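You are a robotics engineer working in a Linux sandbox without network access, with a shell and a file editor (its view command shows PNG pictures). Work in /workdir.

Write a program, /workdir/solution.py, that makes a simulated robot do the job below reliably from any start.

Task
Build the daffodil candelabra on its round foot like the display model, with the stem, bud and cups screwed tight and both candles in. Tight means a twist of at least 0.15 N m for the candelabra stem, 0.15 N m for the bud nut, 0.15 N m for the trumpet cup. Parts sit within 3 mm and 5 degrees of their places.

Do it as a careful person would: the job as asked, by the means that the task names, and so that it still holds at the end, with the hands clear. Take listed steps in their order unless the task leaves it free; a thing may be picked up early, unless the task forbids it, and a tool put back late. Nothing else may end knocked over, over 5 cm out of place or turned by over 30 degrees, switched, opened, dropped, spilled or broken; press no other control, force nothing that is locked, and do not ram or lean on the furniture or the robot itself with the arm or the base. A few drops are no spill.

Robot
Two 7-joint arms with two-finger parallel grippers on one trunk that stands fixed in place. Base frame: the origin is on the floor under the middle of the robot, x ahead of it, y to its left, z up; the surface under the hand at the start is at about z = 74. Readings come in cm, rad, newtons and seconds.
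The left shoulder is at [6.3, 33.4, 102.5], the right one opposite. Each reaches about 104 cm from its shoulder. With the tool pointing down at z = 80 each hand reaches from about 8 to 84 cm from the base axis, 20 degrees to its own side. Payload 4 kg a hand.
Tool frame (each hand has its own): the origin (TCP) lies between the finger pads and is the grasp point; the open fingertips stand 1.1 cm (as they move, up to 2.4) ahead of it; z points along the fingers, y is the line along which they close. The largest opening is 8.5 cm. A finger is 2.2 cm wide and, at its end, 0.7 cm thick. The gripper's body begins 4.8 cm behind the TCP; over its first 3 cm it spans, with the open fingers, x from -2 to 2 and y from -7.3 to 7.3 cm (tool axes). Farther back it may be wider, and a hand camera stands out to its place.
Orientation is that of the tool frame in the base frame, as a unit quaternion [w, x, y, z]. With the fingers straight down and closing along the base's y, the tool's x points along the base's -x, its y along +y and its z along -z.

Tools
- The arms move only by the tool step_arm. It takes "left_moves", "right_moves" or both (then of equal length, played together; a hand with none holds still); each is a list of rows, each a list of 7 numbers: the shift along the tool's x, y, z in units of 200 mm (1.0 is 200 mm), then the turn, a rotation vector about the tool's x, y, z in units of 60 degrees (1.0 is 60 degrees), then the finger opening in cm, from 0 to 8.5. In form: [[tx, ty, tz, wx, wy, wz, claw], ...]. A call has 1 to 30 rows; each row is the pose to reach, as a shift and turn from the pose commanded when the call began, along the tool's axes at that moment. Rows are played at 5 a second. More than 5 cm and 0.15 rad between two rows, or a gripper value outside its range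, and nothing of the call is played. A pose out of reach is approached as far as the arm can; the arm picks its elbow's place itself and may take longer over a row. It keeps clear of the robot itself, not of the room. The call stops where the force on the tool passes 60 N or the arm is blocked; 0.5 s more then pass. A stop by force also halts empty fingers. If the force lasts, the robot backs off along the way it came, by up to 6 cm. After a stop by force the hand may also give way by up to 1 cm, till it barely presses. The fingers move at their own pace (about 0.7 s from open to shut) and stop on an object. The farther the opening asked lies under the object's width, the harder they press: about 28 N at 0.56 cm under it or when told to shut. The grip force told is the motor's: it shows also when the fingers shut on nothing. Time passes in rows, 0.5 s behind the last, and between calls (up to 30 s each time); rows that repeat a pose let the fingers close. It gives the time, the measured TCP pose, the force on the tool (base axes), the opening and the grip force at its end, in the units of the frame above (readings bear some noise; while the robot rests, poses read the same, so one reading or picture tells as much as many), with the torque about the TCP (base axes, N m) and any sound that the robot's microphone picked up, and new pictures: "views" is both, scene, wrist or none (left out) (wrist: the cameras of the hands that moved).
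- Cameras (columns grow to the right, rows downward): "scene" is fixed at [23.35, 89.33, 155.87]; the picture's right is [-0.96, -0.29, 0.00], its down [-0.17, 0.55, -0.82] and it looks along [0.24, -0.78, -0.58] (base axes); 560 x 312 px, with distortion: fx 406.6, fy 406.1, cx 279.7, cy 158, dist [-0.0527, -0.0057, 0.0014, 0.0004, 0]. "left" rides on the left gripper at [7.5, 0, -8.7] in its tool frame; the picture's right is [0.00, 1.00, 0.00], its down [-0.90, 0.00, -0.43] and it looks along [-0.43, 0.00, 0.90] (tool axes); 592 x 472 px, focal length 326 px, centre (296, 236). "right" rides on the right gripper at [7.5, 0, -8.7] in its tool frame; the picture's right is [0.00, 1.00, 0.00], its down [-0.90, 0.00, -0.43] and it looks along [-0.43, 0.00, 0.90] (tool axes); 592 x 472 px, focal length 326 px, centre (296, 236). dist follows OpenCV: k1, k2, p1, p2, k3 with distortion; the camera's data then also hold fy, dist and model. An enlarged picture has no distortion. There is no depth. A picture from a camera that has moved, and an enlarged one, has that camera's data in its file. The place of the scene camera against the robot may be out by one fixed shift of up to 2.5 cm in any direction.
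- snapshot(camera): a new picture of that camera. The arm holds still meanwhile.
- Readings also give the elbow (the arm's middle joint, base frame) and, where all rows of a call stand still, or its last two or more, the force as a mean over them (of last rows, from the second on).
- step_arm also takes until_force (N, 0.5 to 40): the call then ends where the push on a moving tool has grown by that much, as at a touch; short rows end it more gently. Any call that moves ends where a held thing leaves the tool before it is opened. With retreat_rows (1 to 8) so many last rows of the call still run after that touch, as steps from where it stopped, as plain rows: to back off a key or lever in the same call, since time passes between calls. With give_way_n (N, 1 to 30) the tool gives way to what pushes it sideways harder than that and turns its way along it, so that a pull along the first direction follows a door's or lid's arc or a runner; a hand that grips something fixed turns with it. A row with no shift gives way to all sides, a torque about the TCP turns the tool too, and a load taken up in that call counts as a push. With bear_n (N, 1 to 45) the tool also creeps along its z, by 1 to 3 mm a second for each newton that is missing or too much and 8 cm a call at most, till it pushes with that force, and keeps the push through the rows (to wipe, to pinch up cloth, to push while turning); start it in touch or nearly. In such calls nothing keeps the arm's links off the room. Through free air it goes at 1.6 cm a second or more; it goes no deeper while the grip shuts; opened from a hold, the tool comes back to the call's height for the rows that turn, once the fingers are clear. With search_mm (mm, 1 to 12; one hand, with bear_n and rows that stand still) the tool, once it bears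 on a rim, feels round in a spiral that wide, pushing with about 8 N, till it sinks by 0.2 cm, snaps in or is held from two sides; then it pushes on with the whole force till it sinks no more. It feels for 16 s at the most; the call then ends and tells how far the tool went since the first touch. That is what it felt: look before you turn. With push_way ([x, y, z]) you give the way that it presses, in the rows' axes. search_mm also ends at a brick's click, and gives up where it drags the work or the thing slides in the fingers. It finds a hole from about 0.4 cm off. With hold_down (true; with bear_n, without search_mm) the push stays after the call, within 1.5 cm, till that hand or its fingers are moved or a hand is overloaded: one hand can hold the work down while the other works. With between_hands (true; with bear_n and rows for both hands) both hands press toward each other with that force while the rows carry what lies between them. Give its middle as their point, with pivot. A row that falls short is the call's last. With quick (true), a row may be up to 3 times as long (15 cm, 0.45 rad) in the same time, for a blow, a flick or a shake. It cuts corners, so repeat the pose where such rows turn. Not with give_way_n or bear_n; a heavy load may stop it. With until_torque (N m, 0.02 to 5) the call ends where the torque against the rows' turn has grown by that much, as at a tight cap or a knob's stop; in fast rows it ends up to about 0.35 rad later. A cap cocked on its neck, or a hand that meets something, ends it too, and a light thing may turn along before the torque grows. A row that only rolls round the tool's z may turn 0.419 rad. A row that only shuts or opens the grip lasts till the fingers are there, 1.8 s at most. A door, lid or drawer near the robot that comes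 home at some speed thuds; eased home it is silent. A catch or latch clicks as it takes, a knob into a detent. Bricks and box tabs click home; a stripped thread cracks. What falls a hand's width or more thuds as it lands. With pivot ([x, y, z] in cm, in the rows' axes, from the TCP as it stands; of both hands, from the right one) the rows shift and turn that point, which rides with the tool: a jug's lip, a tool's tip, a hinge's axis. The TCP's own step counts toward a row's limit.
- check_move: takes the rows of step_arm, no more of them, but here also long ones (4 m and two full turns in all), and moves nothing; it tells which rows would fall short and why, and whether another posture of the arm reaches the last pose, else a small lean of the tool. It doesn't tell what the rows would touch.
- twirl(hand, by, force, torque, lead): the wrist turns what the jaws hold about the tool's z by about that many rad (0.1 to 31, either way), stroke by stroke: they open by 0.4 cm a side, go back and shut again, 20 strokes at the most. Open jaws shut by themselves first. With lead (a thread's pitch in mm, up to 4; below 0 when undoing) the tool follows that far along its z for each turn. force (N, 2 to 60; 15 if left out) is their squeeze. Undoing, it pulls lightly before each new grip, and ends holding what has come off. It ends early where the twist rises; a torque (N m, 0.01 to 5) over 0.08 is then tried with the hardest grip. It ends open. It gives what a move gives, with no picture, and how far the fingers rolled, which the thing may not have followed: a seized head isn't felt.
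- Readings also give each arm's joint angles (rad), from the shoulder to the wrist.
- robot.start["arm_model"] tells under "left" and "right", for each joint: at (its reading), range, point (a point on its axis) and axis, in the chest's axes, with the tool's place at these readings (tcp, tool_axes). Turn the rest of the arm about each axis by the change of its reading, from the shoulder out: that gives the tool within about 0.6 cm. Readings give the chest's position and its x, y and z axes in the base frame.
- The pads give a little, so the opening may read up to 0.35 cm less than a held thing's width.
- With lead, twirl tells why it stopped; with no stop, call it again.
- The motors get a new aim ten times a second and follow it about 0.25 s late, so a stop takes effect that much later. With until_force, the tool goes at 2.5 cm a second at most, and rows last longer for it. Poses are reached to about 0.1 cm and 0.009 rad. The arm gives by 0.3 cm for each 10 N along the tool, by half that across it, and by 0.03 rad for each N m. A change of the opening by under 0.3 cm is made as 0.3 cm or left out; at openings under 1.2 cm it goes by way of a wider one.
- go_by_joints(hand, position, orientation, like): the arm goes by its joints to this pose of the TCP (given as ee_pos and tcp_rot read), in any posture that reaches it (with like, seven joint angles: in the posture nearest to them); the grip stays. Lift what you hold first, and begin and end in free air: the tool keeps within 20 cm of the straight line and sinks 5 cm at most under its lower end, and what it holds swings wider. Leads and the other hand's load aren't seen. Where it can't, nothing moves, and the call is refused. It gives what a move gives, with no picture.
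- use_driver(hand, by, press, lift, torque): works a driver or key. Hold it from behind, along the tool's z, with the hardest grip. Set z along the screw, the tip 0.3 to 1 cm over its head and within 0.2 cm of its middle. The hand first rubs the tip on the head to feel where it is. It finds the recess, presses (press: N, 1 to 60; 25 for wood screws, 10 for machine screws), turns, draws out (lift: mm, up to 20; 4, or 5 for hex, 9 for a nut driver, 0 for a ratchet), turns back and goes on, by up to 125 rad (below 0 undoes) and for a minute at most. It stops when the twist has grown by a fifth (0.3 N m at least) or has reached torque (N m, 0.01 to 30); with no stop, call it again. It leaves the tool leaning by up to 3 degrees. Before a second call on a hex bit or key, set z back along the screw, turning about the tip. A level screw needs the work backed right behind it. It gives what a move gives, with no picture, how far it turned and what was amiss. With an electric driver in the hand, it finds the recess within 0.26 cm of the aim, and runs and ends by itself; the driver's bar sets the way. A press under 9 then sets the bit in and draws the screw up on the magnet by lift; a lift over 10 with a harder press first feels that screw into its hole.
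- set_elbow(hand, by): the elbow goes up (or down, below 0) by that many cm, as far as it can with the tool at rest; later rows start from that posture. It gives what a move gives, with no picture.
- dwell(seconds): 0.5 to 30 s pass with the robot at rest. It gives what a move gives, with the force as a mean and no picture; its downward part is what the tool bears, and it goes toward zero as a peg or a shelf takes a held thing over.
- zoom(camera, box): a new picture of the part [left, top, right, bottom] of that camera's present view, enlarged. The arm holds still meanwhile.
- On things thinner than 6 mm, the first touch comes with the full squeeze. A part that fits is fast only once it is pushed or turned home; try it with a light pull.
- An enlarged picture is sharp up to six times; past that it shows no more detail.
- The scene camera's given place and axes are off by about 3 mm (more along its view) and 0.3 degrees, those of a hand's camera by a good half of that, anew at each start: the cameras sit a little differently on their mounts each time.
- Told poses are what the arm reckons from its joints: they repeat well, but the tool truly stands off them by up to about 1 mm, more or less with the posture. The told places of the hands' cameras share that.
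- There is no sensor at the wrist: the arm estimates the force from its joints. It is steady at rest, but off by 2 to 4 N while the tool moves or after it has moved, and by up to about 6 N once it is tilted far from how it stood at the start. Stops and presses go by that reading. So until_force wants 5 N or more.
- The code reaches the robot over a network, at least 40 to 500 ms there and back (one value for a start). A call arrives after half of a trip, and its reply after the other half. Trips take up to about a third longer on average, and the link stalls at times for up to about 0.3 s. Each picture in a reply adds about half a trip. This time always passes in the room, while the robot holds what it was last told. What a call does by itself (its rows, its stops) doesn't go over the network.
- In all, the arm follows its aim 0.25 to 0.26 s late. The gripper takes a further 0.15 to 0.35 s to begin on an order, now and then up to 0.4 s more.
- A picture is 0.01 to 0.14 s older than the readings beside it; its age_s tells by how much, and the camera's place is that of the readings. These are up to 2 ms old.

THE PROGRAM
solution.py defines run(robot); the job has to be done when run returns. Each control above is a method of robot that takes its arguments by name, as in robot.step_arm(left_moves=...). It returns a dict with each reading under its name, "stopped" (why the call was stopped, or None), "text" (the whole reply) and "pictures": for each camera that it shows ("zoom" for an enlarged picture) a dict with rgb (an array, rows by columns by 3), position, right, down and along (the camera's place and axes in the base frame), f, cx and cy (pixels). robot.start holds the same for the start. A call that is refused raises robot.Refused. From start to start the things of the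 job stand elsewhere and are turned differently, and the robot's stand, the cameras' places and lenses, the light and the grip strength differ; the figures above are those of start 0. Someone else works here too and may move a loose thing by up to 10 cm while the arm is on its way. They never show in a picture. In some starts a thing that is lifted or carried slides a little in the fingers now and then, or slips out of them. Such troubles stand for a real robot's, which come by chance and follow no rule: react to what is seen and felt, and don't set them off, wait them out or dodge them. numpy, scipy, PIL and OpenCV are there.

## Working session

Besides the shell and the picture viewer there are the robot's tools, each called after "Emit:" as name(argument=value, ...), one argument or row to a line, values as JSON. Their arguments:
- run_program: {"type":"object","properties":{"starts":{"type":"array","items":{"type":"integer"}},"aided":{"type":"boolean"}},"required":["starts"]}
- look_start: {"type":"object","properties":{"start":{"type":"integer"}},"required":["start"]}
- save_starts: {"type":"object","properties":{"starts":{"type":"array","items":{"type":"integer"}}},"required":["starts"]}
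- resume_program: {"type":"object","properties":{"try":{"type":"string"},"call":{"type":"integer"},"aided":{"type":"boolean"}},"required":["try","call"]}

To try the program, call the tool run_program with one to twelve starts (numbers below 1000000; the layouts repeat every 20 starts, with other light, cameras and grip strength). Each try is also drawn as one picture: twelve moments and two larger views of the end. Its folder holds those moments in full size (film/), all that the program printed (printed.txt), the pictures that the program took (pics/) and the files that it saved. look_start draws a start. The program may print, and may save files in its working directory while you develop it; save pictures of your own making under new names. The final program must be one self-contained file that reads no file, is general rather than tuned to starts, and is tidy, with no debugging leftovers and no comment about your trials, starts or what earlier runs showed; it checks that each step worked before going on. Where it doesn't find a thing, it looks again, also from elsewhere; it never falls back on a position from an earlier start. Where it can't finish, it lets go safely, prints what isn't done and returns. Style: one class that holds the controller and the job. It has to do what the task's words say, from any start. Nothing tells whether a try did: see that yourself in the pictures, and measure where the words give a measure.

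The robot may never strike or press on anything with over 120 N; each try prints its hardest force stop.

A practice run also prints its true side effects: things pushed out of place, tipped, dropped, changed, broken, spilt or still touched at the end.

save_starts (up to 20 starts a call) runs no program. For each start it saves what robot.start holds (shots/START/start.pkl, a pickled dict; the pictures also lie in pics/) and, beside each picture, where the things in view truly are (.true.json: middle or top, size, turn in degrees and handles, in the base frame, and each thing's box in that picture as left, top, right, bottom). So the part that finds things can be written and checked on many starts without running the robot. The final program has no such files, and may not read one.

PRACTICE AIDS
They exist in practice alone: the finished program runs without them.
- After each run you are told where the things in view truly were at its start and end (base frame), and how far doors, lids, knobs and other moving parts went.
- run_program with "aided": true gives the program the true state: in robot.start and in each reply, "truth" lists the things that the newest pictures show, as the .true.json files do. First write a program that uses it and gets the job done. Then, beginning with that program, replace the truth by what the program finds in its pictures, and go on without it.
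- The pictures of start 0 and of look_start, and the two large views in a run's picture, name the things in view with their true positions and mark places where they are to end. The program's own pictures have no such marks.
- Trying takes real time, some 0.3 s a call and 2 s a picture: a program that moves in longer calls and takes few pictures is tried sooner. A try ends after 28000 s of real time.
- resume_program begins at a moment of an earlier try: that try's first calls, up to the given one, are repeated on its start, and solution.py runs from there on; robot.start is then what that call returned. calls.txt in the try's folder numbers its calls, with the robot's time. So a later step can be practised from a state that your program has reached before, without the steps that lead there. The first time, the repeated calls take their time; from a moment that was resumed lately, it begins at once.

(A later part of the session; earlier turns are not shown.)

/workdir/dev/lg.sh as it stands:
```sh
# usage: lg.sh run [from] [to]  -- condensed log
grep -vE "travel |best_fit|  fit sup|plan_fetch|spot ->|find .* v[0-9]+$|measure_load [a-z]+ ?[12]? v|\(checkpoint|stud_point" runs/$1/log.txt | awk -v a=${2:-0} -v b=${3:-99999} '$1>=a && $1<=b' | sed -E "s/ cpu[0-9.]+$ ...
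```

View /workdir/runs/018_start5/film.png

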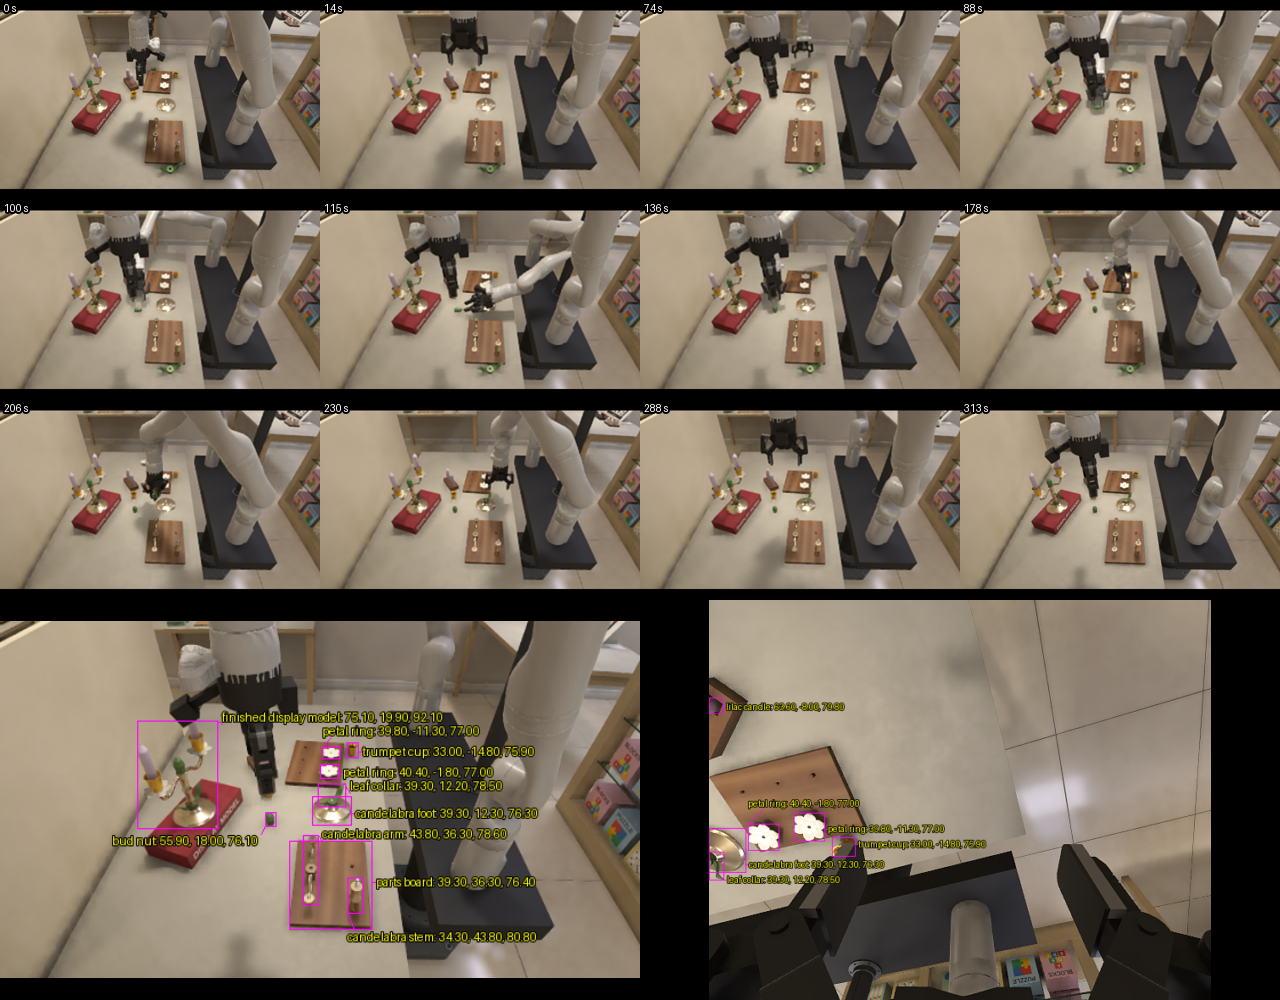

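```bash
cd /workdir && cat src/20_parts.py
```

```text
# ---------------------------------------------------------------- shapes
# A part's frame lies in the middle of its underside, z up along its axis, x along its length.
# A shape is made of skins; a skin is a row of rings of points. A ring given twice is a crisp edge.

def turned(outline, at=(0, 0, 0), count=36):
    """A skin from an outline of radius and height that runs from below, round the outside, to the top."""
    angles = np.arange(count) * 2 * np.pi / count
    return np.array([np.c_[radius * np.cos(angles), radius * np.sin(angles), np.zeros(count) + height] + at
                     for radius, height in outline])


def swept(path, section):
    """A skin along a path of x, z, half width and half thickness."""
    path = np.array(path, float)
    along = unit(np.gradient(path[:, :2], axis=0))
    return np.array([[(x - dz * thick * up, wide * aside, z + dx * thick * up) for aside, up in section]
                     for (x, z, wide, thick), (dx, dz) in zip(path, along)])


def block(low, high):
    corners = np.array([[low[0], low[1]], [high[0], low[1]], [high[0], high[1]], [low[0], high[1]]])
    middle = np.tile(corners.mean(0), (4, 1))
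    return np.array([np.c_[ring, np.full(4, z)] for ring, z in
                     ((middle, low[2]), (corners, low[2]), (corners, high[2]), (middle, high[2]))])


def both_ends(*skins):
    return [skin * flip for skin in skins for flip in ((1, 1, 1), (-1, -1, 1))]


def stud(radius, base, top):
    return [(radius, base), (radius, top - 0.6 * radius), (radius - 0.09, top), (0, top)]


def washer(bore, radius, height):
    return turned([(bore, height / 2), (bore, 0), (radius, 0), (radius, height), (bore, height), (bore, height / 2)])


def mesh_of(skins):
    """The faces of the skins, and their edges, each with the normals of the faces at its sides."""
    faces, normals, edges, sides = [], [], [], []
    for rings in skins:
        beside = np.roll(rings, -1, 1)
        normal = unit(np.cross(beside[1:] - rings[:-1], rings[1:] - beside[:-1]))
        faces.append(np.stack([rings[:-1], beside[:-1], beside[1:], rings[1:]], 2).reshape(-1, 4, 3))
        normals.append(normal.reshape(-1, 3))
        edges += [np.stack([rings[1:-1], beside[1:-1]], 2), np.stack([rings[:-1], rings[1:]], 2)]
        sides += [np.stack([normal[:-1], normal[1:]], 2), np.stack([np.roll(normal, 1, 1), normal], 2)]
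    edges, sides = (np.vstack([item.reshape(-1, 2, 3) for item in items]) for items in (edges, sides))
    faces = np.vstack(faces)
    centre = (faces.min((0, 1)) + faces.max((0, 1))) / 2
    return SimpleNamespace(faces=faces, normals=np.vstack(normals), edges=edges, sides=sides, centre=centre,
                           radius=np.linalg.norm(faces - centre, axis=2).max(),
                           sharp=np.sum(sides[:, 0] * sides[:, 1], 1) < 0.75)


def cloud_of(mesh, spacing=0.5):
    """Points all over a mesh."""
    shares = np.linspace(0, 1, 30 if len(mesh.faces) < 500 else 14)
    u, v = (grid.reshape(-1, 1) for grid in np.meshgrid(shares, shares))
    points = (np.c_[(1 - u) * (1 - v), u * (1 - v), u * v, (1 - u) * v] @ mesh.faces).reshape(-1, 3)
    points = points[np.argsort(-np.linalg.norm(points - points.mean(0), axis=1))]
    cells = np.floor(points / spacing) @ (1e6, 1e3, 1)
    return points[np.sort(np.unique(cells, return_index=True)[1])]


def board(*pegs):
    return [block((-11.5, -8.5, 0), (11.5, 8.5, 1.4))] + [
        turned([(radius, 1.4), (radius, top), (0, top)], (x, y, 0), 8) for x, y, radius, top in pegs]


ROUND = [(np.cos(a), np.sin(a)) for a in np.arange(14) * 2 * np.pi / 14]
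FLAT = [(1, -1), (1, 1), (-1, 1), (-1, -1)]
ARM_SPAN = 8.0
ARM_TUBE = [(1.41, 0.79), (2.5, 0.52), (3.34, 0.1), (4.27, -0.64), (5.0, -1.08), (5.9, -1.22), (6.8, -1.0),
            (7.43, -0.49), (7.92, 0.39)]
LEAF = [(1.5, 0.83, 0.6), (2.18, 1.26, 0.79), (2.73, 1.69, 0.88), (3.1, 2.22, 0.9), (3.65, 3.11, 0.75),
        (4.18, 3.61, 0.55), (4.88, 3.89, 0.31), (5.62, 4.0, 0.05)]
LOBES = np.resize([3.12, 3.02, 2.86, 2.64, 2.48, 2.13, 2.48, 2.64, 2.86, 3.02], 60)
LOBE_RISE = np.resize([0.52, 0.57, 0.56, 0.56, 0.48, 0.4, 0.48, 0.56, 0.56, 0.57], 60)

SKINS = {
    "foot": [turned([(0, 0), (5.52, 0), (5.52, 0.38), (4.99, 0.87), (4.99, 0.87), (2.5, 1.55), (1.6, 2.37),
                     (1.6, 2.37)] + stud(0.39, 2.37, 4.7), count=48)],
    "collar": [washer(0.43, 1.475, 1.37), *both_ends(swept([(*spot, 0.05) for spot in LEAF], FLAT))],
    "stem": [turned([(0, 0), (1.14, 0), (1.14, 1.25), (0.94, 1.7), (0.94, 3.65), (1.26, 4.4), (0.94, 5.2),
                     (0.95, 8.1), (1.155, 8.5)] + stud(0.39, 8.5, 10.8))],
    "arm": [washer(0.42, 1.225, 1.44), *both_ends(
        swept([(x, z, 0.47, 0.47) for x, z in ARM_TUBE], ROUND),
        turned([(0, 0.4), (0.45, 0.4), (1.1, 1.52), (1.1, 2.1)] + stud(0.295, 2.1, 3.4), (ARM_SPAN, 0, 0), 24))],
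    "bud": [turned([(0, 0), (1.145, 0), (1.145, 1.17), (1.145, 1.17), (1.325, 2.0), (0.905, 3.35), (0.09, 4.2),
                    (0, 4.2)])],
    "petals": [washer(0.335, 1.395, 0.42),
               turned([(1.3, 0.07), (LOBES, LOBE_RISE - 0.1), (LOBES, LOBE_RISE), (1.3, 0.27)], count=60)],
    "cup": [turned([(0, 0), (1.24, 0), (1.24, 1.0), (1.46, 1.4), (1.45, 3.2), (np.resize([1.945, 1.78], 24), 3.8),
                    (np.resize([1.675, 1.535], 24), 3.8), (1.08, 3.3), (1.08, 3.3), (1.08, 1.3), (0, 1.3)], count=24)],
    "candle": [turned([(0, 0), (1.04, 0), (1.04, 8.72), (0.3, 10.0), (0.07, 10.0), (0.07, 10.7), (0, 10.7)])],
    "board": board(),
    "stem board": board((0, 4.5, 0.9, 3.7), (-7.5, -5, 0.35, 2.3), (3.5, -5, 0.35, 2.7)),
    "petal board": board((-7, -4.5, 0.9, 2.6), (2.5, -4.5, 0.9, 2.6), *[(x, 4.5, 0.25, 2.2) for x in (-7, 0, 7)]),
    "candle block": [block((-6, -2.75, 0), (6, 2.75, 2.6))],
    "riser": [block((-13, -6.5, 0), (13, 6.5, 5))],
    "model": [block((-5.6, -5.6, 5), (5.6, 5.6, 11)), block((-11.3, -3.2, 11), (11.3, 3.2, 32))],
}


def shape_of(skins, colour=None, middle=0.0, period=0.0, *rests):
    """middle: the height of a point on the axis; period: the turn after which the shape repeats, 0 if it is
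    round; rests: ways to stand or lie, as tilt about x in degrees and lift over the ground."""
    mesh = mesh_of(skins)
    cloud = cloud_of(mesh, 0.5 if np.ptp(mesh.faces) < 20 else 0.9)
    rims = [np.linspace(a, b, int(np.linalg.norm(b - a) / 0.25)) for a, b in mesh.edges[mesh.sharp]
            if np.linalg.norm(b - a) > 5 and 1 < a[2] == b[2] <= 5]
    return SimpleNamespace(mesh=mesh, cloud=cloud, solid=np.vstack([cloud, *rims]), colour=colour, period=period,
                           size=np.linalg.norm(cloud - middle * UP, axis=1).max(), middle=middle * UP, rests=rests)


# Colours are ranges of log(red / green) and log(blue / green), with the table's as zero.
GREEN, YELLOW, LILAC = ((-0.5, -0.7), (-0.1, -0.12)), ((0, -3), (0.7, -0.42)), ((-0.02, 0.1), (0.2, 0.4))
WHITE, BRASS = ((-0.2, -0.03), (0.02, 0.16)), ((0.02, -0.65), (0.45, -0.04))
WOOD, RED, MIXED = ((0.11, -0.3), (0.35, -0.06)), ((0.45, -0.1), (2, 0.5)), ((-9, -9), (9, 9))
SHAPES = {kind: shape_of(SKINS[kind], *looks) for kind, looks in {
    "foot": (BRASS, 1.5, 0, (0, 0)),
    "collar": (GREEN, 0.7, np.pi, (0, 0), (80, 0), (145, 0)),
    "stem": (BRASS, 5.0, 0, (0, 0), (91, 0)),
    "arm": (BRASS, 0.7, np.pi, (0, 0.6), (90, 0)),
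    "bud": (GREEN, 2.0, 0, (0, 0), (85, 0), (107, 0)),
    "petals": (WHITE, 0.3, np.pi / 3, (0, 1.2), (0, 0), (180, 0)),
    "cup": (YELLOW, 2.0, np.pi / 6, (0, 0), (80, 0), (180, 0)),
    "candle": (LILAC, 5.0, 0, (0, 0.6), (90, 0)),
    "board": (WOOD, 1.4, np.pi, (0, 0)),
    "stem board": (),
    "petal board": (),
    "candle block": (WOOD, 2.6, np.pi, (0, 0)),
    "riser": (RED, 5.0, np.pi, (0, 0)),
    "model": (),
}.items()}
BOARDS = {"stem board": {"arm": (0, 4.5), "stem": (-7.5, -5)},
          "petal board": {"petals 1": (-7, -4.5), "petals 2": (2.5, -4.5)}}
BOARD_SIZE = (11.5, 8.5, 1.4)


def kind_of(name):
    return name.rstrip(" 12")


def shape_named(name):
    return SHAPES[kind_of(name)]


def pad_skins():
    """The rubber pads and the plates behind them, in the tool frame, with the fingers wide open."""
    arc = np.radians([0, 22, 45, 68, 90])
    side = np.vstack([(1.1, -2.6), np.c_[0.62 + 0.48 * np.cos(arc), 0.68 + 0.48 * np.sin(arc)]])
    rim = np.vstack([side * (-1, 1), side[::-1]])
    middle = np.tile(rim.mean(0), (len(rim), 1))
    return both_ends(*[np.array([np.insert(ring, 1, y, axis=1) for ring, y in
                                 ((middle, inner), (rim, inner), (rim, outer), (middle, outer))])
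                       for inner, outer in ((4.295, 4.45), (4.45, 4.96))])


def hand_mesh(opening):
    return mesh_of([block(box[:3] - 0.05, box[3:6] + 0.05) for box in hand_boxes(opening)[:8]])


# ---------------------------------------------------------------- grips and steps

def grip(point, width, bite, yaws=None, skews=(0,), slope=0, cost=0.0):
    """Where the fingers meet a part and how far their tips go past that point. yaws: the hand's turns about
    the part's axis in degrees, None for any; slope: how far the pinched faces are turned about the part's y."""
    return SimpleNamespace(point=np.array(point, float), width=width, bite=bite, yaws=yaws, skews=skews,
                           slope=np.radians(slope), cost=cost)


GRIPS = {
    "foot": [grip((0, 0, 3.7), 0.8, 1.0)],
    "collar": [grip((0, 0, 0.85), 3.0, 0.6, (0, 180), (0, 15, -15, 30, -30, 42, -42)),
               *[grip((end * 3.2, 0, 2.4), 0.15, 0.6, (90, 270), slope=end * 33, cost=6) for end in (1, -1)]],
    "stem": [grip((0, 0, 8.2), 2.3, 1.4)],
    "arm": [grip((0, 0, 0.8), 2.5, 0.8, (0, 180), (0, 15, -15)),
            *[grip((end * ARM_SPAN, 0, 1.8), 2.2, 0.7, (90, 270), cost=6) for end in (1, -1)]],
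    "bud": [grip((0, 0, 2.0), 2.6, 1.0), grip((0, 0, 2.1), 4.1, 0.8, (90, 270), slope=90, cost=4)],
    "petals": [grip((0, 0, 0.4), 5.4, 0.8, range(0, 360, 60))],
    "cup": [grip((0, 0, 2.8), 3.3, 1.0)],
    "candle": [grip((0, 0, 7.8), 2.1, 1.4)],
}


def step_of(base, at, tip, drop=0.0, turns=0):
    """A part's seat on its base; how far the stud's tip or the cup's rim lies above the seat; how far above it
    the part comes to rest on its thread; and the turns from there to the seat."""
    return SimpleNamespace(base=base, at=np.array(at, float), tip=tip, drop=drop, turns=turns)


STEPS = {
    "collar": step_of("foot", (0, 0, 2.4), 2.3),
    "stem": step_of("foot", (0, 0, 3.8), 0.9, 0.38, 3),
    "arm": step_of("stem", (0, 0, 8.5), 2.3),
    "bud": step_of("stem", (0, 0, 10.0), 0.8, 0.6, 6),
    "petals 1": step_of("arm", (ARM_SPAN, 0, 2.1), 1.3),
    "cup 1": step_of("arm", (ARM_SPAN, 0, 2.5), 0.9, 0.3, 3),
    "petals 2": step_of("arm", (-ARM_SPAN, 0, 2.1), 1.3),
    "cup 2": step_of("arm", (-ARM_SPAN, 0, 2.5), 0.9, 0.3, 3),
    "candle 1": step_of("cup 1", (0, 0, 1.3), 2.5),
    "candle 2": step_of("cup 2", (0, 0, 1.3), 2.5),
}
```

```bash
cd /workdir && cat src/30_vision.py; sed -n 254,302p src/60_job.py
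```

```text
# ---------------------------------------------------------------- matching shapes to pictures

def view_of(rgb, f, centre, frame, cover=(), tint=(0.08, -0.12)):
    """A picture with its camera, made ready for matching. cover: meshes with poses that hide things in it."""
    lab = cv2.cvtColor(rgb.astype(np.float32) / 255, cv2.COLOR_RGB2Lab) * np.float32([1, 1.4, 1.4])
    lab = cv2.GaussianBlur(lab, (0, 0), 1.0)
    grain = np.median(np.linalg.norm(lab[:, 2:] - lab[:, :-2], axis=2))
    logs = np.log(cv2.GaussianBlur(rgb.astype(np.float32), (0, 0), 0.8) + 6)
    return SimpleNamespace(rgb=rgb, lab=lab, grain=grain + 0.4, chroma=logs[..., ::2] - logs[..., 1:2],
                           tint=np.array(tint), f=f, centre=np.array(centre) - 0.5, frame=frame, cover=list(cover))


def project(view, points):
    local = (points - view.frame[:3, 3]) @ view.frame[:3, :3]
    return view.centre + view.f * local[..., :2] / np.maximum(local[..., 2:], 1.0)


def in_picture(view, pixels, margin=3):
    return np.all((pixels > margin) & (pixels < np.array(view.rgb.shape[1::-1]) - 1 - margin), axis=-1)


def hidden(view, points, mesh, frame):
    """Which of the points a mesh hides from the camera."""
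    eye = place(inverse(frame), view.frame[:3, 3])
    height = np.sum((eye - mesh.faces.mean(1)) * mesh.normals, 1)
    front = height > 0
    corners, pixels = project(view, place(frame, mesh.faces[front])), project(view, points)
    low, high = corners.min(1), corners.max(1)
    point, face = np.nonzero((pixels[:, None, 0] >= low[:, 0]) & (pixels[:, None, 0] <= high[:, 0])
                             & (pixels[:, None, 1] >= low[:, 1]) & (pixels[:, None, 1] <= high[:, 1]))
    spokes = corners[face] - pixels[point, None]
    onward = np.roll(spokes, -1, 1)
    inside = np.all(spokes[..., 0] * onward[..., 1] - spokes[..., 1] * onward[..., 0] <= 1e-6, axis=1)
    rays = eye - place(inverse(frame), points[point])
    reach = height[front][face] / np.maximum(np.sum(rays * mesh.normals[front][face], 1), 1e-9)
    before = (1 - reach) * np.linalg.norm(rays, axis=1) > 0.15
    return np.isin(np.arange(len(points)), point[inside & before])


def outline(view, mesh, frame, count=None):
    """Points on the edges that a shape shows to a camera, and the edges' normals in the picture."""
    eye = place(inverse(frame), view.frame[:3, 3])
    facing = np.einsum("ijk,ik->ij", mesh.sides, eye - mesh.edges.mean(1)) > 0
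    edges = place(frame, mesh.edges[(facing[:, 0] != facing[:, 1]) | (mesh.sharp & facing[:, 0])])
    runs = np.diff(project(view, edges), axis=1)[:, 0]
    lengths = np.minimum(np.linalg.norm(runs, axis=1), 1500)
    ends = np.cumsum(lengths)
    spacing = ends[-1] / count if count else 5.0
    marks = np.arange(spacing / 2, ends[-1], spacing)
    edge = np.searchsorted(ends, marks)
    shares = ((ends[edge] - marks) / lengths[edge])[:, None]
    points = edges[edge, 0] * shares + edges[edge, 1] * (1 - shares)
    seen = ~hidden(view, points, mesh, frame)
    return points[seen], unit(runs[edge[seen], ::-1] * (1, -1))


def uncovered(view, points, cover):
    seen = in_picture(view, project(view, points))
    rays = unit(points - view.frame[:3, 3])
    for mesh, frame in [*cover, *view.cover]:
        toward = place(frame, mesh.centre) - view.frame[:3, 3]
        doubtful = seen & (toward @ toward - (rays @ toward) ** 2 < mesh.radius ** 2)
        if doubtful.any():
            seen[doubtful] = ~hidden(view, points[doubtful], mesh, frame)
    return seen


def edge_strength(view, slope):
    return (slope ** 2 / (slope ** 2 + (2.5 * view.grain) ** 2)) ** 1.5


def edges_across(view, pixels, normals, reach):
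    """Where and how strongly the picture has edges along each normal."""
    steps = np.arange(-reach - 2, reach + 3, dtype=float)
    along = normals[:, ::-1] * (1, -1)
    strips = 0
    for aside in (-2, 0, 2):
        spots = ((pixels + aside * along)[:, None] + steps[:, None] * normals[:, None]).astype(np.float32)
        strips = strips + cv2.remap(view.lab, spots, None, cv2.INTER_LINEAR, borderMode=cv2.BORDER_REPLICATE) / 3
    slope = np.linalg.norm(strips[:, 2:] - strips[:, :-2], axis=2)
    left, mid, right = slope[:, :-2], slope[:, 1:-1], slope[:, 2:]
    offsets = steps[2:-2] + np.clip((right - left) / np.maximum(2 * (2 * mid - left - right), 1e-6), -0.5, 0.5)
    return offsets, np.where((mid >= left) & (mid > right), edge_strength(view, mid), 0)


def fit(views, mesh, frame, spread, pivot=(0, 0, 0), cover=(), near=None, reach=0.3, axes=None):
    """Move a shape till its edges lie on those in the pictures. Gives its pose and the share of edges found.

    spread is how far the pose may be out: shifts of the pivot along, and turns about, the axes.
    With near, only edges that near to the pivot count."""
    axes = np.eye(3) if axes is None else axes
    origin, change, first = place(frame, pivot), np.zeros(6), frame
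    firmness = np.diag(1 / np.maximum(spread, 1e-5) ** 2)
    scales = [view.f / np.linalg.norm(origin - view.frame[:3, 3]) for view in views]
    support = 0.0
    for width in (reach, reach / 2, reach / 4, 0.0):
        span = int(max(width * max(scales), 4))
        found = []
        for view in views:
            if not in_picture(view, project(view, place(frame, mesh.centre)), -view.f * mesh.radius / 15):
                continue
            points, normals = outline(view, mesh, frame)
            seen = uncovered(view, points, cover)
            if near:
                seen &= np.linalg.norm(points - place(frame, pivot), axis=1) < near
            points, normals = points[seen], normals[seen]
            if len(points) < 8:
                continue
            pixels = project(view, points)
            motions = [np.broadcast_to(axis, points.shape) for axis in axes.T]
            motions += [np.cross(axis, points - place(frame, pivot)) for axis in axes.T]
            slopes = np.stack([np.sum((project(view, points + 1e-3 * motion) - pixels) * normals, 1) * 1e3
                               for motion in motions], 1)
            found.append((slopes, *edges_across(view, pixels, normals, span)))
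        if not found:
            return frame, 0.0
        slopes, offsets, strength = (np.vstack(items) for items in zip(*found))
        step = np.zeros(6)
        for blur in np.geomspace(max(span / 2.5, 1.2), max(span / 6, 1.0), 8):
            misses = offsets - (slopes @ step)[:, None]
            votes = strength * np.exp(-0.5 * (misses / blur) ** 2)
            weights = votes / (votes.sum(1, keepdims=True) + 0.25) / (12 * blur ** 2)
            step += np.linalg.solve((slopes.T * weights.sum(1)) @ slopes + firmness,
                                    slopes.T @ np.sum(weights * misses, 1) - firmness @ (change + step))
        change += step
        rotation = turn(axes @ change[3:]) @ first[:3, :3]
        frame = pose(origin + axes @ change[:3] - rotation @ pivot, rotation)
        tolerance = max(1.2, 0.03 * max(scales))
        support = np.mean(np.max(strength * np.exp(-0.5 * (misses / tolerance) ** 2), axis=1))
    return frame, float(support)


# ---------------------------------------------------------------- searching for shapes

def clues(view, colour, blur, cover):
    """Four maps: edges (two, by their doubled angle), where the colour is, and what is in sight."""
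    across, down = (cv2.Sobel(view.lab, -1, dx, 1 - dx, ksize=1) for dx in (1, 0))
    field = np.sum((across + 1j * down) ** 2, axis=2)
    slope, way = np.sqrt(np.abs(field)), np.exp(0.5j * np.angle(field))
    grid, step = np.dstack(np.indices(slope.shape, np.float32)[::-1]), np.dstack([way.real, way.imag])
    ridge = np.all([slope >= cv2.remap(slope, grid + sign * step, None, cv2.INTER_LINEAR) for sign in (1, -1)], 0)
    field = way ** 2 * ridge * edge_strength(view, slope)
    edges = cv2.GaussianBlur(np.dstack([field.real, field.imag]), (0, 0), blur) * blur * 2.5
    edges /= np.maximum(np.linalg.norm(edges, axis=2, keepdims=True), 1)
    coloured = np.all((view.chroma > view.tint + colour[0]) & (view.chroma < view.tint + colour[1]), axis=2)
    sight = np.ones(slope.shape, np.uint8)
    for mesh, frame in [*cover, *view.cover]:
        for face in project(view, place(frame, mesh.faces)):
            cv2.fillConvexPoly(sight, face.astype(np.int32), 0)
    return (np.dstack([edges, coloured, sight]) * sight[..., None]).astype(np.float32)


def read_off(view, maps, points, shifts):
    """The maps' values at the points, for each shift of them."""
    axes = view.frame[:3, :3]
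    x, y, z = (np.add.outer(np.float32(shifts @ axis), np.float32((points - view.frame[:3, 3]) @ axis))
               for axis in axes.T)
    scale = np.float32(view.f) / np.maximum(z, 1)
    column, row = np.float32(view.centre)
    return cv2.remap(maps, x * scale + column, y * scale + row, cv2.INTER_NEAREST)


def rests_of(shape, step):
    """For each way to rest: the height of the middle over the ground, and the axes at each yaw."""
    rests = []
    for tilt, lift in shape.rests:
        axes = turn([np.radians(tilt), 0, 0])
        period = shape.period if tilt % 180 == 0 else 2 * np.pi
        yaws = np.linspace(-period / 2, period / 2, int(period * shape.size / (1.6 * step)) + 1, endpoint=False)
        rests.append((lift - np.min((shape.cloud - shape.middle) @ axes[2]), [turn(yaw * UP) @ axes for yaw in yaws]))
    return rests


def all_attitudes(shape, step):
    """Axes for every way in which a shape can be turned."""
    spacing = max(2.2 * step / shape.size, 0.2)
    count = int(4 * np.pi / spacing ** 2)
    rolls = np.linspace(0, shape.period, int(shape.period / spacing) + 1, endpoint=False)
    return [turn(2.4 * k * UP) @ turn([np.arccos(1 - (2 * k + 1) / count), 0, 0]) @ turn(roll * UP)
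            for k in range(count) for roll in rolls]


def grid_of(low, high, step):
    ticks = [np.arange(a, b + 1e-6, step) for a, b in zip(low, high)]
    return np.stack(np.meshgrid(*ticks), -1).reshape(-1, 3)


def search(views, shape, spots, rests, step, cover=()):
    """Try a shape at each of the spots in each way to rest. Gives scores with poses, the best first."""
    body = shape.cloud[np.linspace(0, len(shape.cloud) - 1, 25).astype(int)] - shape.middle
    distances = [np.percentile(np.linalg.norm(spots - view.frame[:3, 3], axis=1), 20) for view in views]
    maps = [clues(view, shape.colour, max(0.5 * step * view.f / distance, 1.2), cover)
            for view, distance in zip(views, distances)]
    tiles = np.floor((spots[:, :2] - spots[:, :2].min(0)) / (0.4 * min(distances))) @ (1000, 1)
    found = []
    for (height, turns), tile in product(rests, np.unique(tiles)):
        middles = spots[tiles == tile] + height * UP
        hints = np.array([read_off(view, picture, body @ turns[0].T, middles)[..., 2].mean(1)
                          for view, picture in zip(views, maps)])
        middles = middles[hints.max(0) > 0.1]
        if not len(middles):
            continue
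        centre = middles.mean(0)
        for axes in turns:
            sums = np.zeros((len(middles), 4))
            for view, picture, hint in zip(views, maps, hints.max(1)):
                if hint > 0.03:
                    points, normals = outline(view, shape.mesh, pose(centre - axes @ shape.middle, axes), 70)
                    doubled = (normals @ (1, 1j)) ** 2
                    values = read_off(view, picture, np.vstack([points - centre, body @ axes.T]), middles)
                    weights = np.zeros((len(points) + len(body), 4, 4), np.float32)
                    weights[:len(points), :2, 0] = np.c_[doubled.real, doubled.imag] / len(points)
                    weights[:len(points), 3, 1] = 1 / len(points)
                    weights[len(points):, 2:, 2:] = np.eye(2) / len(body)
                    sums += values.reshape(len(middles), -1) @ weights.reshape(-1, 4)
            edges, rim_seen, coloured, body_seen = sums.T
            scores = edges / (rim_seen + 0.2) + 0.3 * coloured / (body_seen + 0.2)
            for _ in range(2):
                best = np.argmax(scores)
                found.append((scores[best], pose(middles[best] - axes @ shape.middle, axes)))
                scores[np.linalg.norm(middles - middles[best], axis=1) < 2.5] = -1
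    return sorted(found, key=lambda item: -item[0])


def distinct(found, shape, count):
    """The best of the poses that a search gave, without those that are much the same."""
    kept, length = [], min(shape.size, 8) if shape.period > 1.5 else 0
    for score, frame in found[:400]:
        marks = place(frame, shape.middle + [(0, 0, 0), (0, 0, 3), (length, 0, 0)])
        if score > 0.6 * found[0][0] and all(np.linalg.norm(marks - other) > 0.9 for _, _, other in kept):
            kept.append((score, frame, marks))
    return [(score, frame) for score, frame, _ in kept[:count]]
        rated = []
        for direction in np.radians(np.arange(0, 180, 15)):
            cost = 0.0
            for name, trial in self.rehearse(foot, direction):
                if STEPS[name].turns and cost < np.inf:
                    cost += trial.imagine({name: trial.seat(name)}).plan_screwing(name)[0]
            if cost < np.inf:
                rated.append((cost, direction))
        for _, direction in sorted(rated):
            if all(name in self.mislaid or trial.can_fetch(name) for name, trial in self.rehearse(foot, direction)):
                return direction
        return min(rated)[1] if rated else None

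    # ------------------------------------------------------------ handling parts

    def close_look(self, name, hand, yaw=None):
        """The stance from which to measure a loose thing."""
        return hand, self.middle(name), min(shape_named(name).size + 1.6, 9), yaw

    def stance_to_fetch(self, name):
        plan = self.plan_fetch(name)
        if plan is None:
            return self.close_look(name, HANDS[int(self.middle(name)[1] < 0)])
        return self.close_look(name, plan.hand, yaw_and_lean(plan.tool)[0])

    def pick(self, name, plan):
        """Take a part, after a last look at it, and lift it."""
        hand, grip = plan.hand, plan.grip
        self.use(hand)
        self.travel(hand, plan.tool @ pose((0, 0, -4.5)), plan.opening)
        view = self.picture(hand, place(self.poses[name], shape_named(name).cloud[::5]) + ball(0, 0.8)[:, None])
        frame, support = self.best_fit([view], name, [self.poses[name]])
        moved = np.linalg.norm(place(frame, grip.point) - place(self.poses[name], grip.point))
        if support < GOOD_FIT - 0.12 or moved > 0.6:
            self.shunned.append(plan.tool)
            raise RuntimeError("it is no longer where it was")
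        self.feel_way(hand, plan.tool, 1.0, 10)
        if distance(self.tool(hand), plan.tool) < 0.5:
            self.set_claw(hand, 0)
        if abs(self.opening(hand) - grip.width) > 0.45:
            self.shunned.append(plan.tool)
            self.set_claw(hand, plan.opening)
            raise RuntimeError("the fingers missed it")
        in_hand = inverse(self.tool(hand)) @ self.poses[name]
        self.load[hand] = SimpleNamespace(name=name, width=grip.width, point=grip.point, plan=plan,
                                          frame=shifted(in_hand, place(in_hand, grip.point) * (0, -1, 0)))
        self.tight.discard(name)
        self.line(hand, shifted(self.tool(hand), 3.5 * UP), 0.8)
```

```bash
cd /workdir && for s in 8 16 9; do echo "=== $s"; n=$(grep -n "RAISED" runs/018_start$s/log.txt | grep -v slipped | head -1 | cut -d: -f1); sed -n "$((n-14)),$((n+3))p" runs/018_start$s/log.txt | cut -c1-330; done; grep -h "check_move" runs/018_start*/log.txt | sed -E 's/.*\(row [0-9]+: ([^;]*);.*/\1/' | sort | uniq -c
```

```text
=== 8
 177.7 #91   travel right [ 38.75 -11.24  84.25] y-123 l0 from q[-0.    0.55 -1.02  1.09  0.47  1.73  0.7 ]
 180.1 #94   travel right [27.8  -4.23 84.25] y-123 l0 from q[ 0.08  0.62 -0.73  1.96  0.59  0.79 -0.14]
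 182.7 #97    best_fit -> bud sup 0.24 of 1 cpu0.1
 182.7 #97    best_fit -> bud sup 0.79 of 2 cpu0.1
 182.7 #97   match -> bud [35.3  -5.15 75.24] y-43 t84.5 ERR[-0.03  0.02  0.14] true [33.9, -6.7, 75.3] y136.0 t85 cpu0.7
 182.7 #97  plan_fetch -> bud left [33.14 -7.47 77.03] y-133 l50 for_seat False sure True w2.6 cpu1.5
 182.7 #97  pick bud v28
 182.7 #97   travel right [ 50. -44. 113.] y163 l0 from q[ 0.4   0.56 -0.72  2.06  0.55  0.73 -0.46]
 188.5 #99   travel left [30.81 -9.98 79.95] y-133 l50 from q[-0.67  0.41 -0.69  1.16  0.25  1.65 -0.26]
 188.5 #100   check_move left hand would fall short: row 16 (row 16: the arm would meet the other arm; short by 0.5 cm and 0.0 rad; another posture of the arm reaches the last pose)
 188.5 #100   unwind left [ 50.01  43.99 112.96] y-163 l1 q[-0.67  0.41 -0.69  1.16  0.25  1.65 -0.26]
 189.6 #101    go_by_joints left None
 189.6 #101   unwind -> q[-0.63  0.41 -0.64  1.16  0.24  1.65 -0.25] cpu0.0
 189.6 #102   check_move left hand would fall short: row 16 (row 16: the arm would meet the other arm; short by 0.6 cm and 0.017 rad; no clear posture reaches the last pose from here; it does with the tool turned by [0.122, 0.122, 0.192] rad about the base axes)
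 189.6 #102   travel RAISED RuntimeError('the left arm has no way there')
 189.6 #102  pick RAISED RuntimeError('the left arm has no way there')
 189.6 #102  draw_back 
 189.6 #102  find bud v28
=== 16
  73.7 #37   measure_load -> [ 58.02 -33.93  75.92] y135 t0.4 inhand [0.24 0.   1.83] ERR[0.03 0.05 0.12] true [58.0, -34.0, 77.9] y-131.0 t0 cpu0.1
  78.2 #40   step right {'until_force': 6} [ 57.48 -35.58  77.  ] y-108 l55 F [-0.7, 0.0, -2.2] tz 0.05 w 2.61 stopped in row 10 (right hand): the force on the tool changed by as much as was asked; the commanded pose now lies on the row's line, as far along as the tool got  
  79.7 #41   step right {'until_force': 6} [ 57.51 -35.6   77.01] y-108 l55 F [-0.3, 0.3, -1.6] tz 0.13 w 2.61 stopped in row 3 (right hand): the force on the tool changed by as much as was asked; the commanded pose now lies on the row's line, as far along as the tool got  
  79.7 #41   release [ 58.   -34.02  74.17] y136 t0.5 off [-0.   -0.02  0.17]
  82.2 #43 persist =========== stand_up cup 1
  82.2 #43 persist =========== stand_up cup 2
  82.2 #43 persist =========== make_room foot
  82.2 #43  find foot v14
  82.2 #43   travel right [ 60.77 -10.57  83.8 ] y-148 l0 from q[ 1.88 -1.47  1.92  1.58  0.41  0.9   1.53]
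  88.9 #47   travel right [53.89  0.46 83.8 ] y-148 l0 from q[ 3.05 -1.09  2.09  1.24  0.93  1.31 -0.37]
  88.9 #48   check_move right hand would fall short: row 2, 3, 4 (row 2: joint 1 at its end (1 is at the shoulder); short by 0.7 cm and 0.0 rad; another posture of the arm reaches the last pose)
  88.9 #48   unwind right [ 60.92 -10.57  83.71] y-148 l0 q[ 3.05 -1.09  2.09  1.24  0.93  1.31 -0.37]
  94.9 #53   unwind -> q[ 3.06 -1.03  1.68  0.92  1.07  1.81 -0.33] cpu0.0
  94.9 #54   check_move right hand would fall short: row 2, 3, 4, 5, 6 (row 2: joint 1 at its end (1 is at the shoulder); short by 2.0 cm and 0.017 rad; another posture of the arm reaches the last pose)
  94.9 #54   travel RAISED RuntimeError('the right arm has no way there')
  94.9 #54  find RAISED RuntimeError('the right arm has no way there')
  94.9 #54  draw_back 
  96.8 #56  find foot v15
=== 9
 355.4 #207    step right {'until_torque': 0.2} [33.25 -2.01 86.91] y-151 l0 F [0.6, -3.4, -1.0] tz 0.23 w 2.24   
 358.6 #209    step right {} [33.33 -1.86 86.96] y-131 l1 F [0.5, -1.0, 0.1] tz 0.08 w 3.25 stopped in row 2 (left hand): the held thing left the tool; the commanded pose is now the measured one  
 361.4 #210   stroke -> 70 twist 0.15 gentle True cpu0.0
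 362.5 #211   step right {} [33.34 -1.79 87.01] y-81 l0 F [1.0, 0.1, -1.3] tz 0.04 w 3.25 stopped in row 1 (left hand): the held thing left the tool; the commanded pose is now the measured one  
 365.1 #213    step right {} [33.01 -1.82 87.05] y-81 l0 F [-1.9, -1.7, 0.6] tz 0.05 w 2.24 stopped in row 1 (left hand): the held thing left the tool; the commanded pose is now the measured one  
 366.0 #214    step right {} [33.01 -1.82 87.05] y-81 l0 F [-2.2, -1.8, 0.6] tz 0.05 w 2.24 stopped in row 1 (left hand): the held thing left the tool; the commanded pose is now the measured one  
 368.5 #216    step right {'until_torque': 0.2} [33.   -1.83 87.05] y-84 l0 F [0.9, -0.7, 0.2] tz -0.1 w 2.24 stopped in row 3 (right hand): the torque grew by the amount asked; the commanded pose is now the measured one  
 370.0 #217    step right {} [32.96 -1.84 87.05] y-88 l0 F [0.8, -0.3, -0.9] tz 0.01 w 2.24 stopped in row 2 (left hand): the held thing left the tool; the commanded pose is now the measured one  
 371.7 #218    step right {} [32.9  -1.86 87.03] y-89 l0 F [0.4, -1.5, -0.1] tz -0.13 w 2.24 stopped in row 1 (left hand): the held thing left the tool; the commanded pose is now the measured one  
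 376.4 #221   stroke -> 8 twist -0.06 gentle True cpu0.0
 382.8 #224    step right {'until_torque': 0.2} [33.34 -1.71 87.07] y-113 l0 F [2.1, 0.4, 0.2] tz 0.2 w 0.0 stopped in row 10 (right hand): the held thing left the tool; the commanded pose is now the measured one  
 384.4 #225    step right {'until_torque': 0.2} [33.34 -1.69 87.06] y-119 l0 F [0.8, -0.2, -0.1] tz 0.29 w 0.0 stopped in row 3 (right hand): the held thing left the tool; the commanded pose is now the measured one  
 387.7 #226    step right {'until_torque': 0.2} [33.44 -1.65 86.99] y-151 l0 F [4.4, 0.9, -1.4] tz 0.13 w 0.0   
 391.9 #228   stroke -> 70 twist -0.06 gentle True cpu0.0
 396.3 #230   stroke RAISED RuntimeError('it is not between the fingers')
 396.3 #230  screw RAISED RuntimeError('it is not between the fingers')
 396.3 #230  draw_back 
 402.3 #234  height_on_seat stem v36 (checkpoint 234)
      2 joint 1 at its end (1 is at the shoulder)
      1 joint 6 at its end (1 is at the shoulder)
     24 the arm would meet the other arm
      2 the arm would meet the robot's body
```

```bash
cd /workdir && python dev/tight.py runs/018_* 2>&1 | cut -c1-200 | head -70
```

```text
 start10 stem: past  14/ 16 foot 0.2, -1 arm   0 | bud: past  20/ 19 foot 0.2, -1 arm  -3 | cup 1: past  22/ 22 foot 0.2,  0 arm  -1 | cup 2: past  23/ 23 foot 0.2,  0 arm   0
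 start12 stem: past  11/ 16 foot 0.2,  1 arm   0 | bud: past  18/ 18 foot 0.3,  0 arm  -3 | cup 1: past  22/ 22 foot 0.3,  0 arm  -2 | cup 2: past  20/ 20 foot 0.2,  0 arm  -1
 start13 stem: past  13/ 13 foot 0.1,  0 arm   0
 start15 stem: past  15/ 15 foot 0.1,  1 arm   0 | bud: past  17/ 17 foot 0.2,  0 arm   0 | cup 1: past  21/ 21 foot 0.1,  0 arm  -1 | cup 2: past  22/ 22 foot 0.2,  0 arm   0
 start16 stem: past  12/ 12 foot 0.3,  0 arm   0 | bud: past  16/ 15 foot 0.0,  0 arm  -1 | cup 1: past  25/ 25 foot 0.0,  0 arm   0 | cup 2: past  19/ 19 foot 0.2, -1 arm  -1
 start17 stem: past   6/ 12 foot 0.2,  0 arm   0 | bud: past  17/ 16 foot 0.0,  0 arm  -3 | cup 1: past  21/ 21 foot 0.1,  0 arm  -3 | cup 2: past  18/ 18 foot 0.0,  0 arm  -2
 start18 stem: past  15/ 16 foot 0.0,  0 arm   0 | bud: past  17/ 17 foot 0.2, -1 arm  -1 | cup 1: past  23/ 23 foot 0.0, -1 arm   0 | cup 2: past  25/ 25 foot 0.2,  0 arm  -2
 start19 stem: past  10/ 14 foot 0.1,  0 arm   0 | bud: past  19/ 18 foot 0.1,  0 arm  -1 | cup 1: past  23/ 23 foot 0.2,  0 arm  -2 | cup 2: past  22/ 22 foot 0.2,  0 arm  -2
 _start5 
 _start7 stem: past  15/ 14 foot 0.1,  0 arm   0 | bud: past  15/ 15 foot 0.2,  0 arm  -1 | cup 1: past  25/ 25 foot 0.1,  0 arm  -1 | cup 2: past  26/ 26 foot 0.1,  0 arm   1
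 _start8 stem: past  10/ 16 foot 0.0,  0 arm   0 | bud: past  19/ 19 foot 0.3,  0 arm  -6 | cup 1: past  16/ 16 foot 0.4,  1 arm   0 | cup 2: past  24/ 24 foot 0.3,  0 arm  -2
 _start9 stem: past  12/ 11 foot 3.4,-13 arm   0 | bud: past  19/ 18 foot 0.6, -4 arm -12 | cup 1: past  21/ 21 foot 0.4, -1 arm   1 | cup 2: past  14/ 14 foot 1.3,-12 arm   1
```

```bash
cd /workdir && W=200 bash dev/lg.sh 018_start9 250 470; cat dev/tight.py
```

```text
 251.1 #139 centre_on -> [0.04 0.03 0.02] ERR[0.1 0.04 0.01] true [33.3, -1.8, 83.6] y-110.0 t0
 259.4 #145 stroke -> 70 twist -0.05 gentle False
 265.3 #149 stroke -> 70 twist -0.05 gentle False
 271.0 #153 stroke -> 71 twist 0.00 gentle False
 276.8 #157 stroke -> 70 twist -0.01 gentle False
 282.7 #161 stroke -> 70 twist 0.19 gentle False
 288.3 #165 stroke -> 71 twist 0.00 gentle False
 293.9 #169 stroke -> 71 twist -0.09 gentle False
 299.8 #173 stroke -> 71 twist 0.06 gentle False
 306.1 #177 stroke -> 70 twist 0.01 gentle False
 312.4 #181 stroke -> 70 twist -0.09 gentle False
 318.2 #185 stroke -> 71 twist -0.01 gentle False
 324.2 #189 stroke -> 71 twist 0.02 gentle False
 330.1 #193 stroke -> 71 twist -0.01 gentle False
 335.8 #196 step right {} [33.47 -1.94 87.02] y-152 l0 F [1.3, -1.4, 1.0] tz 0.2 w 2.24 stopped in row 4 (left hand): the held thing left the tool 
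 339.5 #199 stroke -> 70 twist 0.04 gentle False
 346.6 #204 stroke -> 35 twist 0.04 gentle False
 348.0 #205 step right {} [33.35 -1.82 86.98] y-81 l1 F [-0.6, -1.3, 1.7] tz 0.15 w 2.24 stopped in row 1 (left hand): the held thing left the tool 
 355.4 #207 step right {'until_torque': 0.2} [33.25 -2.01 86.91] y-151 l0 F [0.6, -3.4, -1.0] tz 0.23 w 2.24 
 358.6 #209 step right {} [33.33 -1.86 86.96] y-131 l1 F [0.5, -1.0, 0.1] tz 0.08 w 3.25 stopped in row 2 (left hand): the held thing left the tool 
 361.4 #210 stroke -> 70 twist 0.15 gentle True
 362.5 #211 step right {} [33.34 -1.79 87.01] y-81 l0 F [1.0, 0.1, -1.3] tz 0.04 w 3.25 stopped in row 1 (left hand): the held thing left the tool 
 365.1 #213 step right {} [33.01 -1.82 87.05] y-81 l0 F [-1.9, -1.7, 0.6] tz 0.05 w 2.24 stopped in row 1 (left hand): the held thing left the tool 
 366.0 #214 step right {} [33.01 -1.82 87.05] y-81 l0 F [-2.2, -1.8, 0.6] tz 0.05 w 2.24 stopped in row 1 (left hand): the held thing left the tool 
 368.5 #216 step right {'until_torque': 0.2} [33. -1.83 87.05] y-84 l0 F [0.9, -0.7, 0.2] tz -0.1 w 2.24 stopped in row 3 (right hand): the torque grew by the amount asked 
 370.0 #217 step right {} [32.96 -1.84 87.05] y-88 l0 F [0.8, -0.3, -0.9] tz 0.01 w 2.24 stopped in row 2 (left hand): the held thing left the tool 
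 371.7 #218 step right {} [32.9 -1.86 87.03] y-89 l0 F [0.4, -1.5, -0.1] tz -0.13 w 2.24 stopped in row 1 (left hand): the held thing left the tool 
 376.4 #221 stroke -> 8 twist -0.06 gentle True
 382.8 #224 step right {'until_torque': 0.2} [33.34 -1.71 87.07] y-113 l0 F [2.1, 0.4, 0.2] tz 0.2 w 0.0 stopped in row 10 (right hand): the held thing left the tool 
 384.4 #225 step right {'until_torque': 0.2} [33.34 -1.69 87.06] y-119 l0 F [0.8, -0.2, -0.1] tz 0.29 w 0.0 stopped in row 3 (right hand): the held thing left the tool 
 387.7 #226 step right {'until_torque': 0.2} [33.44 -1.65 86.99] y-151 l0 F [4.4, 0.9, -1.4] tz 0.13 w 0.0 
 391.9 #228 stroke -> 70 twist -0.06 gentle True
 396.3 #230 stroke RAISED RuntimeError('it is not between the fingers')
 396.3 #230 screw RAISED RuntimeError('it is not between the fingers')
 396.3 #230 draw_back 
 402.3 #235 check_move left hand would fall short: row 23, 24, 25 (row 23: joint 6 at its end (1 is at the shoulder); short by 1.6 cm and 0.052 rad; another posture of the arm reaches the last pose)
 402.3 #235 unwind left [37.76 5.66 77.7 ] y60 l56 q[-0.55 1.48 -1.17 1.81 0.45 0.76 1.55]
 411.2 #237 go_by_joints left None
 411.2 #237 unwind -> q[-0.64 0.41 -0.66 1.16 0.25 1.65 -0.26]
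 420.1 #247 match -> foot None 
 431.9 #259 match -> foot [33.09 -5.05 74.14] y0 t0.5 ERR[0.08 0.04 0.19] true [33.0, -5.1, 76.3] y91.0 t0
 431.9 #259 height_on_seat -> 0.017739488599318065 [33.09 -5.05 77.94] y-53 t0.0 ERR[0.09 0.05 0.14] true [33.0, -5.1, 83.2] y-128.0 t0
 431.9 #259 screw stem v42
 438.9 #262 step right {'until_force': 10} [33.14 -5. 87.21] y-84 l0 F [0.7, -0.5, -0.9] tz 0.08 w 3.89 
 438.9 #262 hold_foot left [36.19 -1.35 76.99] y50 l62 | right [33.09 -5.05 87.14] y-84 l0 sweep 90
 449.9 #266 step left {'bear_n': 25, 'hold_down': True} [36.26 -1.35 76.89] y50 l63 F [0.3, 3.9, 25.9] tz 0.06 w 5.21 
 449.9 #266 hold_foot -> [ 0.06 0. -0.11]
 454.5 #270 centre_on -> [-0.05 -0.01 -0.15] ERR[ 0.04 0.04 -0.01] true [33.0, -5.1, 83.2] y-128.0 t0
 459.1 #274 step right {'until_torque': 0.2} [33.01 -5.1 87.03] y-87 l0 F [-1.4, 0.7, -0.5] tz 0.13 w 2.24 stopped in row 3 (right hand): the torque grew by the amount asked 
 462.4 #277 stroke -> 7 twist 0.09 gentle True
 466.4 #279 step right {'until_torque': 0.2} [33.03 -5.06 87.04] y-102 l0 F [2.5, -0.2, 0.9] tz 0.04 w 2.24 stopped in row 7 (right hand): the torque grew by the amount asked 
 469.5 #282 stroke -> 22 twist 0.18 gentle True
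"""past-seat angles and drift from an aided run"""
import sys,glob,pickle,re,numpy as np
N={'foot':'candelabra foot','collar':'leaf collar','stem':'candelabra stem','arm':'candelabra arm','bud':'bud nut','cup':'trumpet cup'}
def get(tr,k,near=None):
    c=[t for t in tr if t['name']==N[k] and (near is None or np.linalg.norm(np.array(t['centre'][:2])-near[:2])<3.5)]
    return c[0] if c else None
for r in sys.argv[1:]:
    fs=sorted(glob.glob(r+'/v*.pkl')); V=[(f.split('/')[-1],pickle.load(open(f,'rb'))) for f in fs]; V=[(f,d) for f,d in V if d['truth']]
    out=[]
    for name,base in(('stem','foot'),('bud','stem'),('cup 1','arm'),('cup 2','arm')):
        k=name.split()[0]; idx=[i for i,(f,d) in enumerate(V) if f.endswith('screw_'+name.replace(' ','')+'.pkl')]
        if not idx: continue
        def rel(i,step):
            while 0<=i<len(V):
                d=V[i][1]; a=get(d['truth'],k,d['poses'][name][:3,3]); b=get(d['truth'],base); f=get(d['truth'],'foot'); m=get(d['truth'],'arm'); c=get(d['truth'],'collar')
                if a and b and f and c and m or (a and b and f and k=='stem'): return a['yaw']-b['yaw'],np.array(f['centre'][:2]),f['yaw'],(m['yaw']-c['yaw']) if k!='stem' else 0
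                i+=step
        a=rel(idx[0]-1,-1); b=rel(idx[-1]+1,1); e=rel(len(V)-1,-1)
        if not b: continue
        w=lambda x:(x+180)%360-180
        out.append(f"{name}: past {-w(b[0]-a[0]):3.0f}/{-w(e[0]-a[0]):3.0f} foot {np.linalg.norm(b[1]-a[1]):.1f},{w(b[2]-a[2]):3.0f} arm {w(b[3]-a[3]):3.0f}")
    print(r[-7:].rjust(8),' | '.join(out))
```

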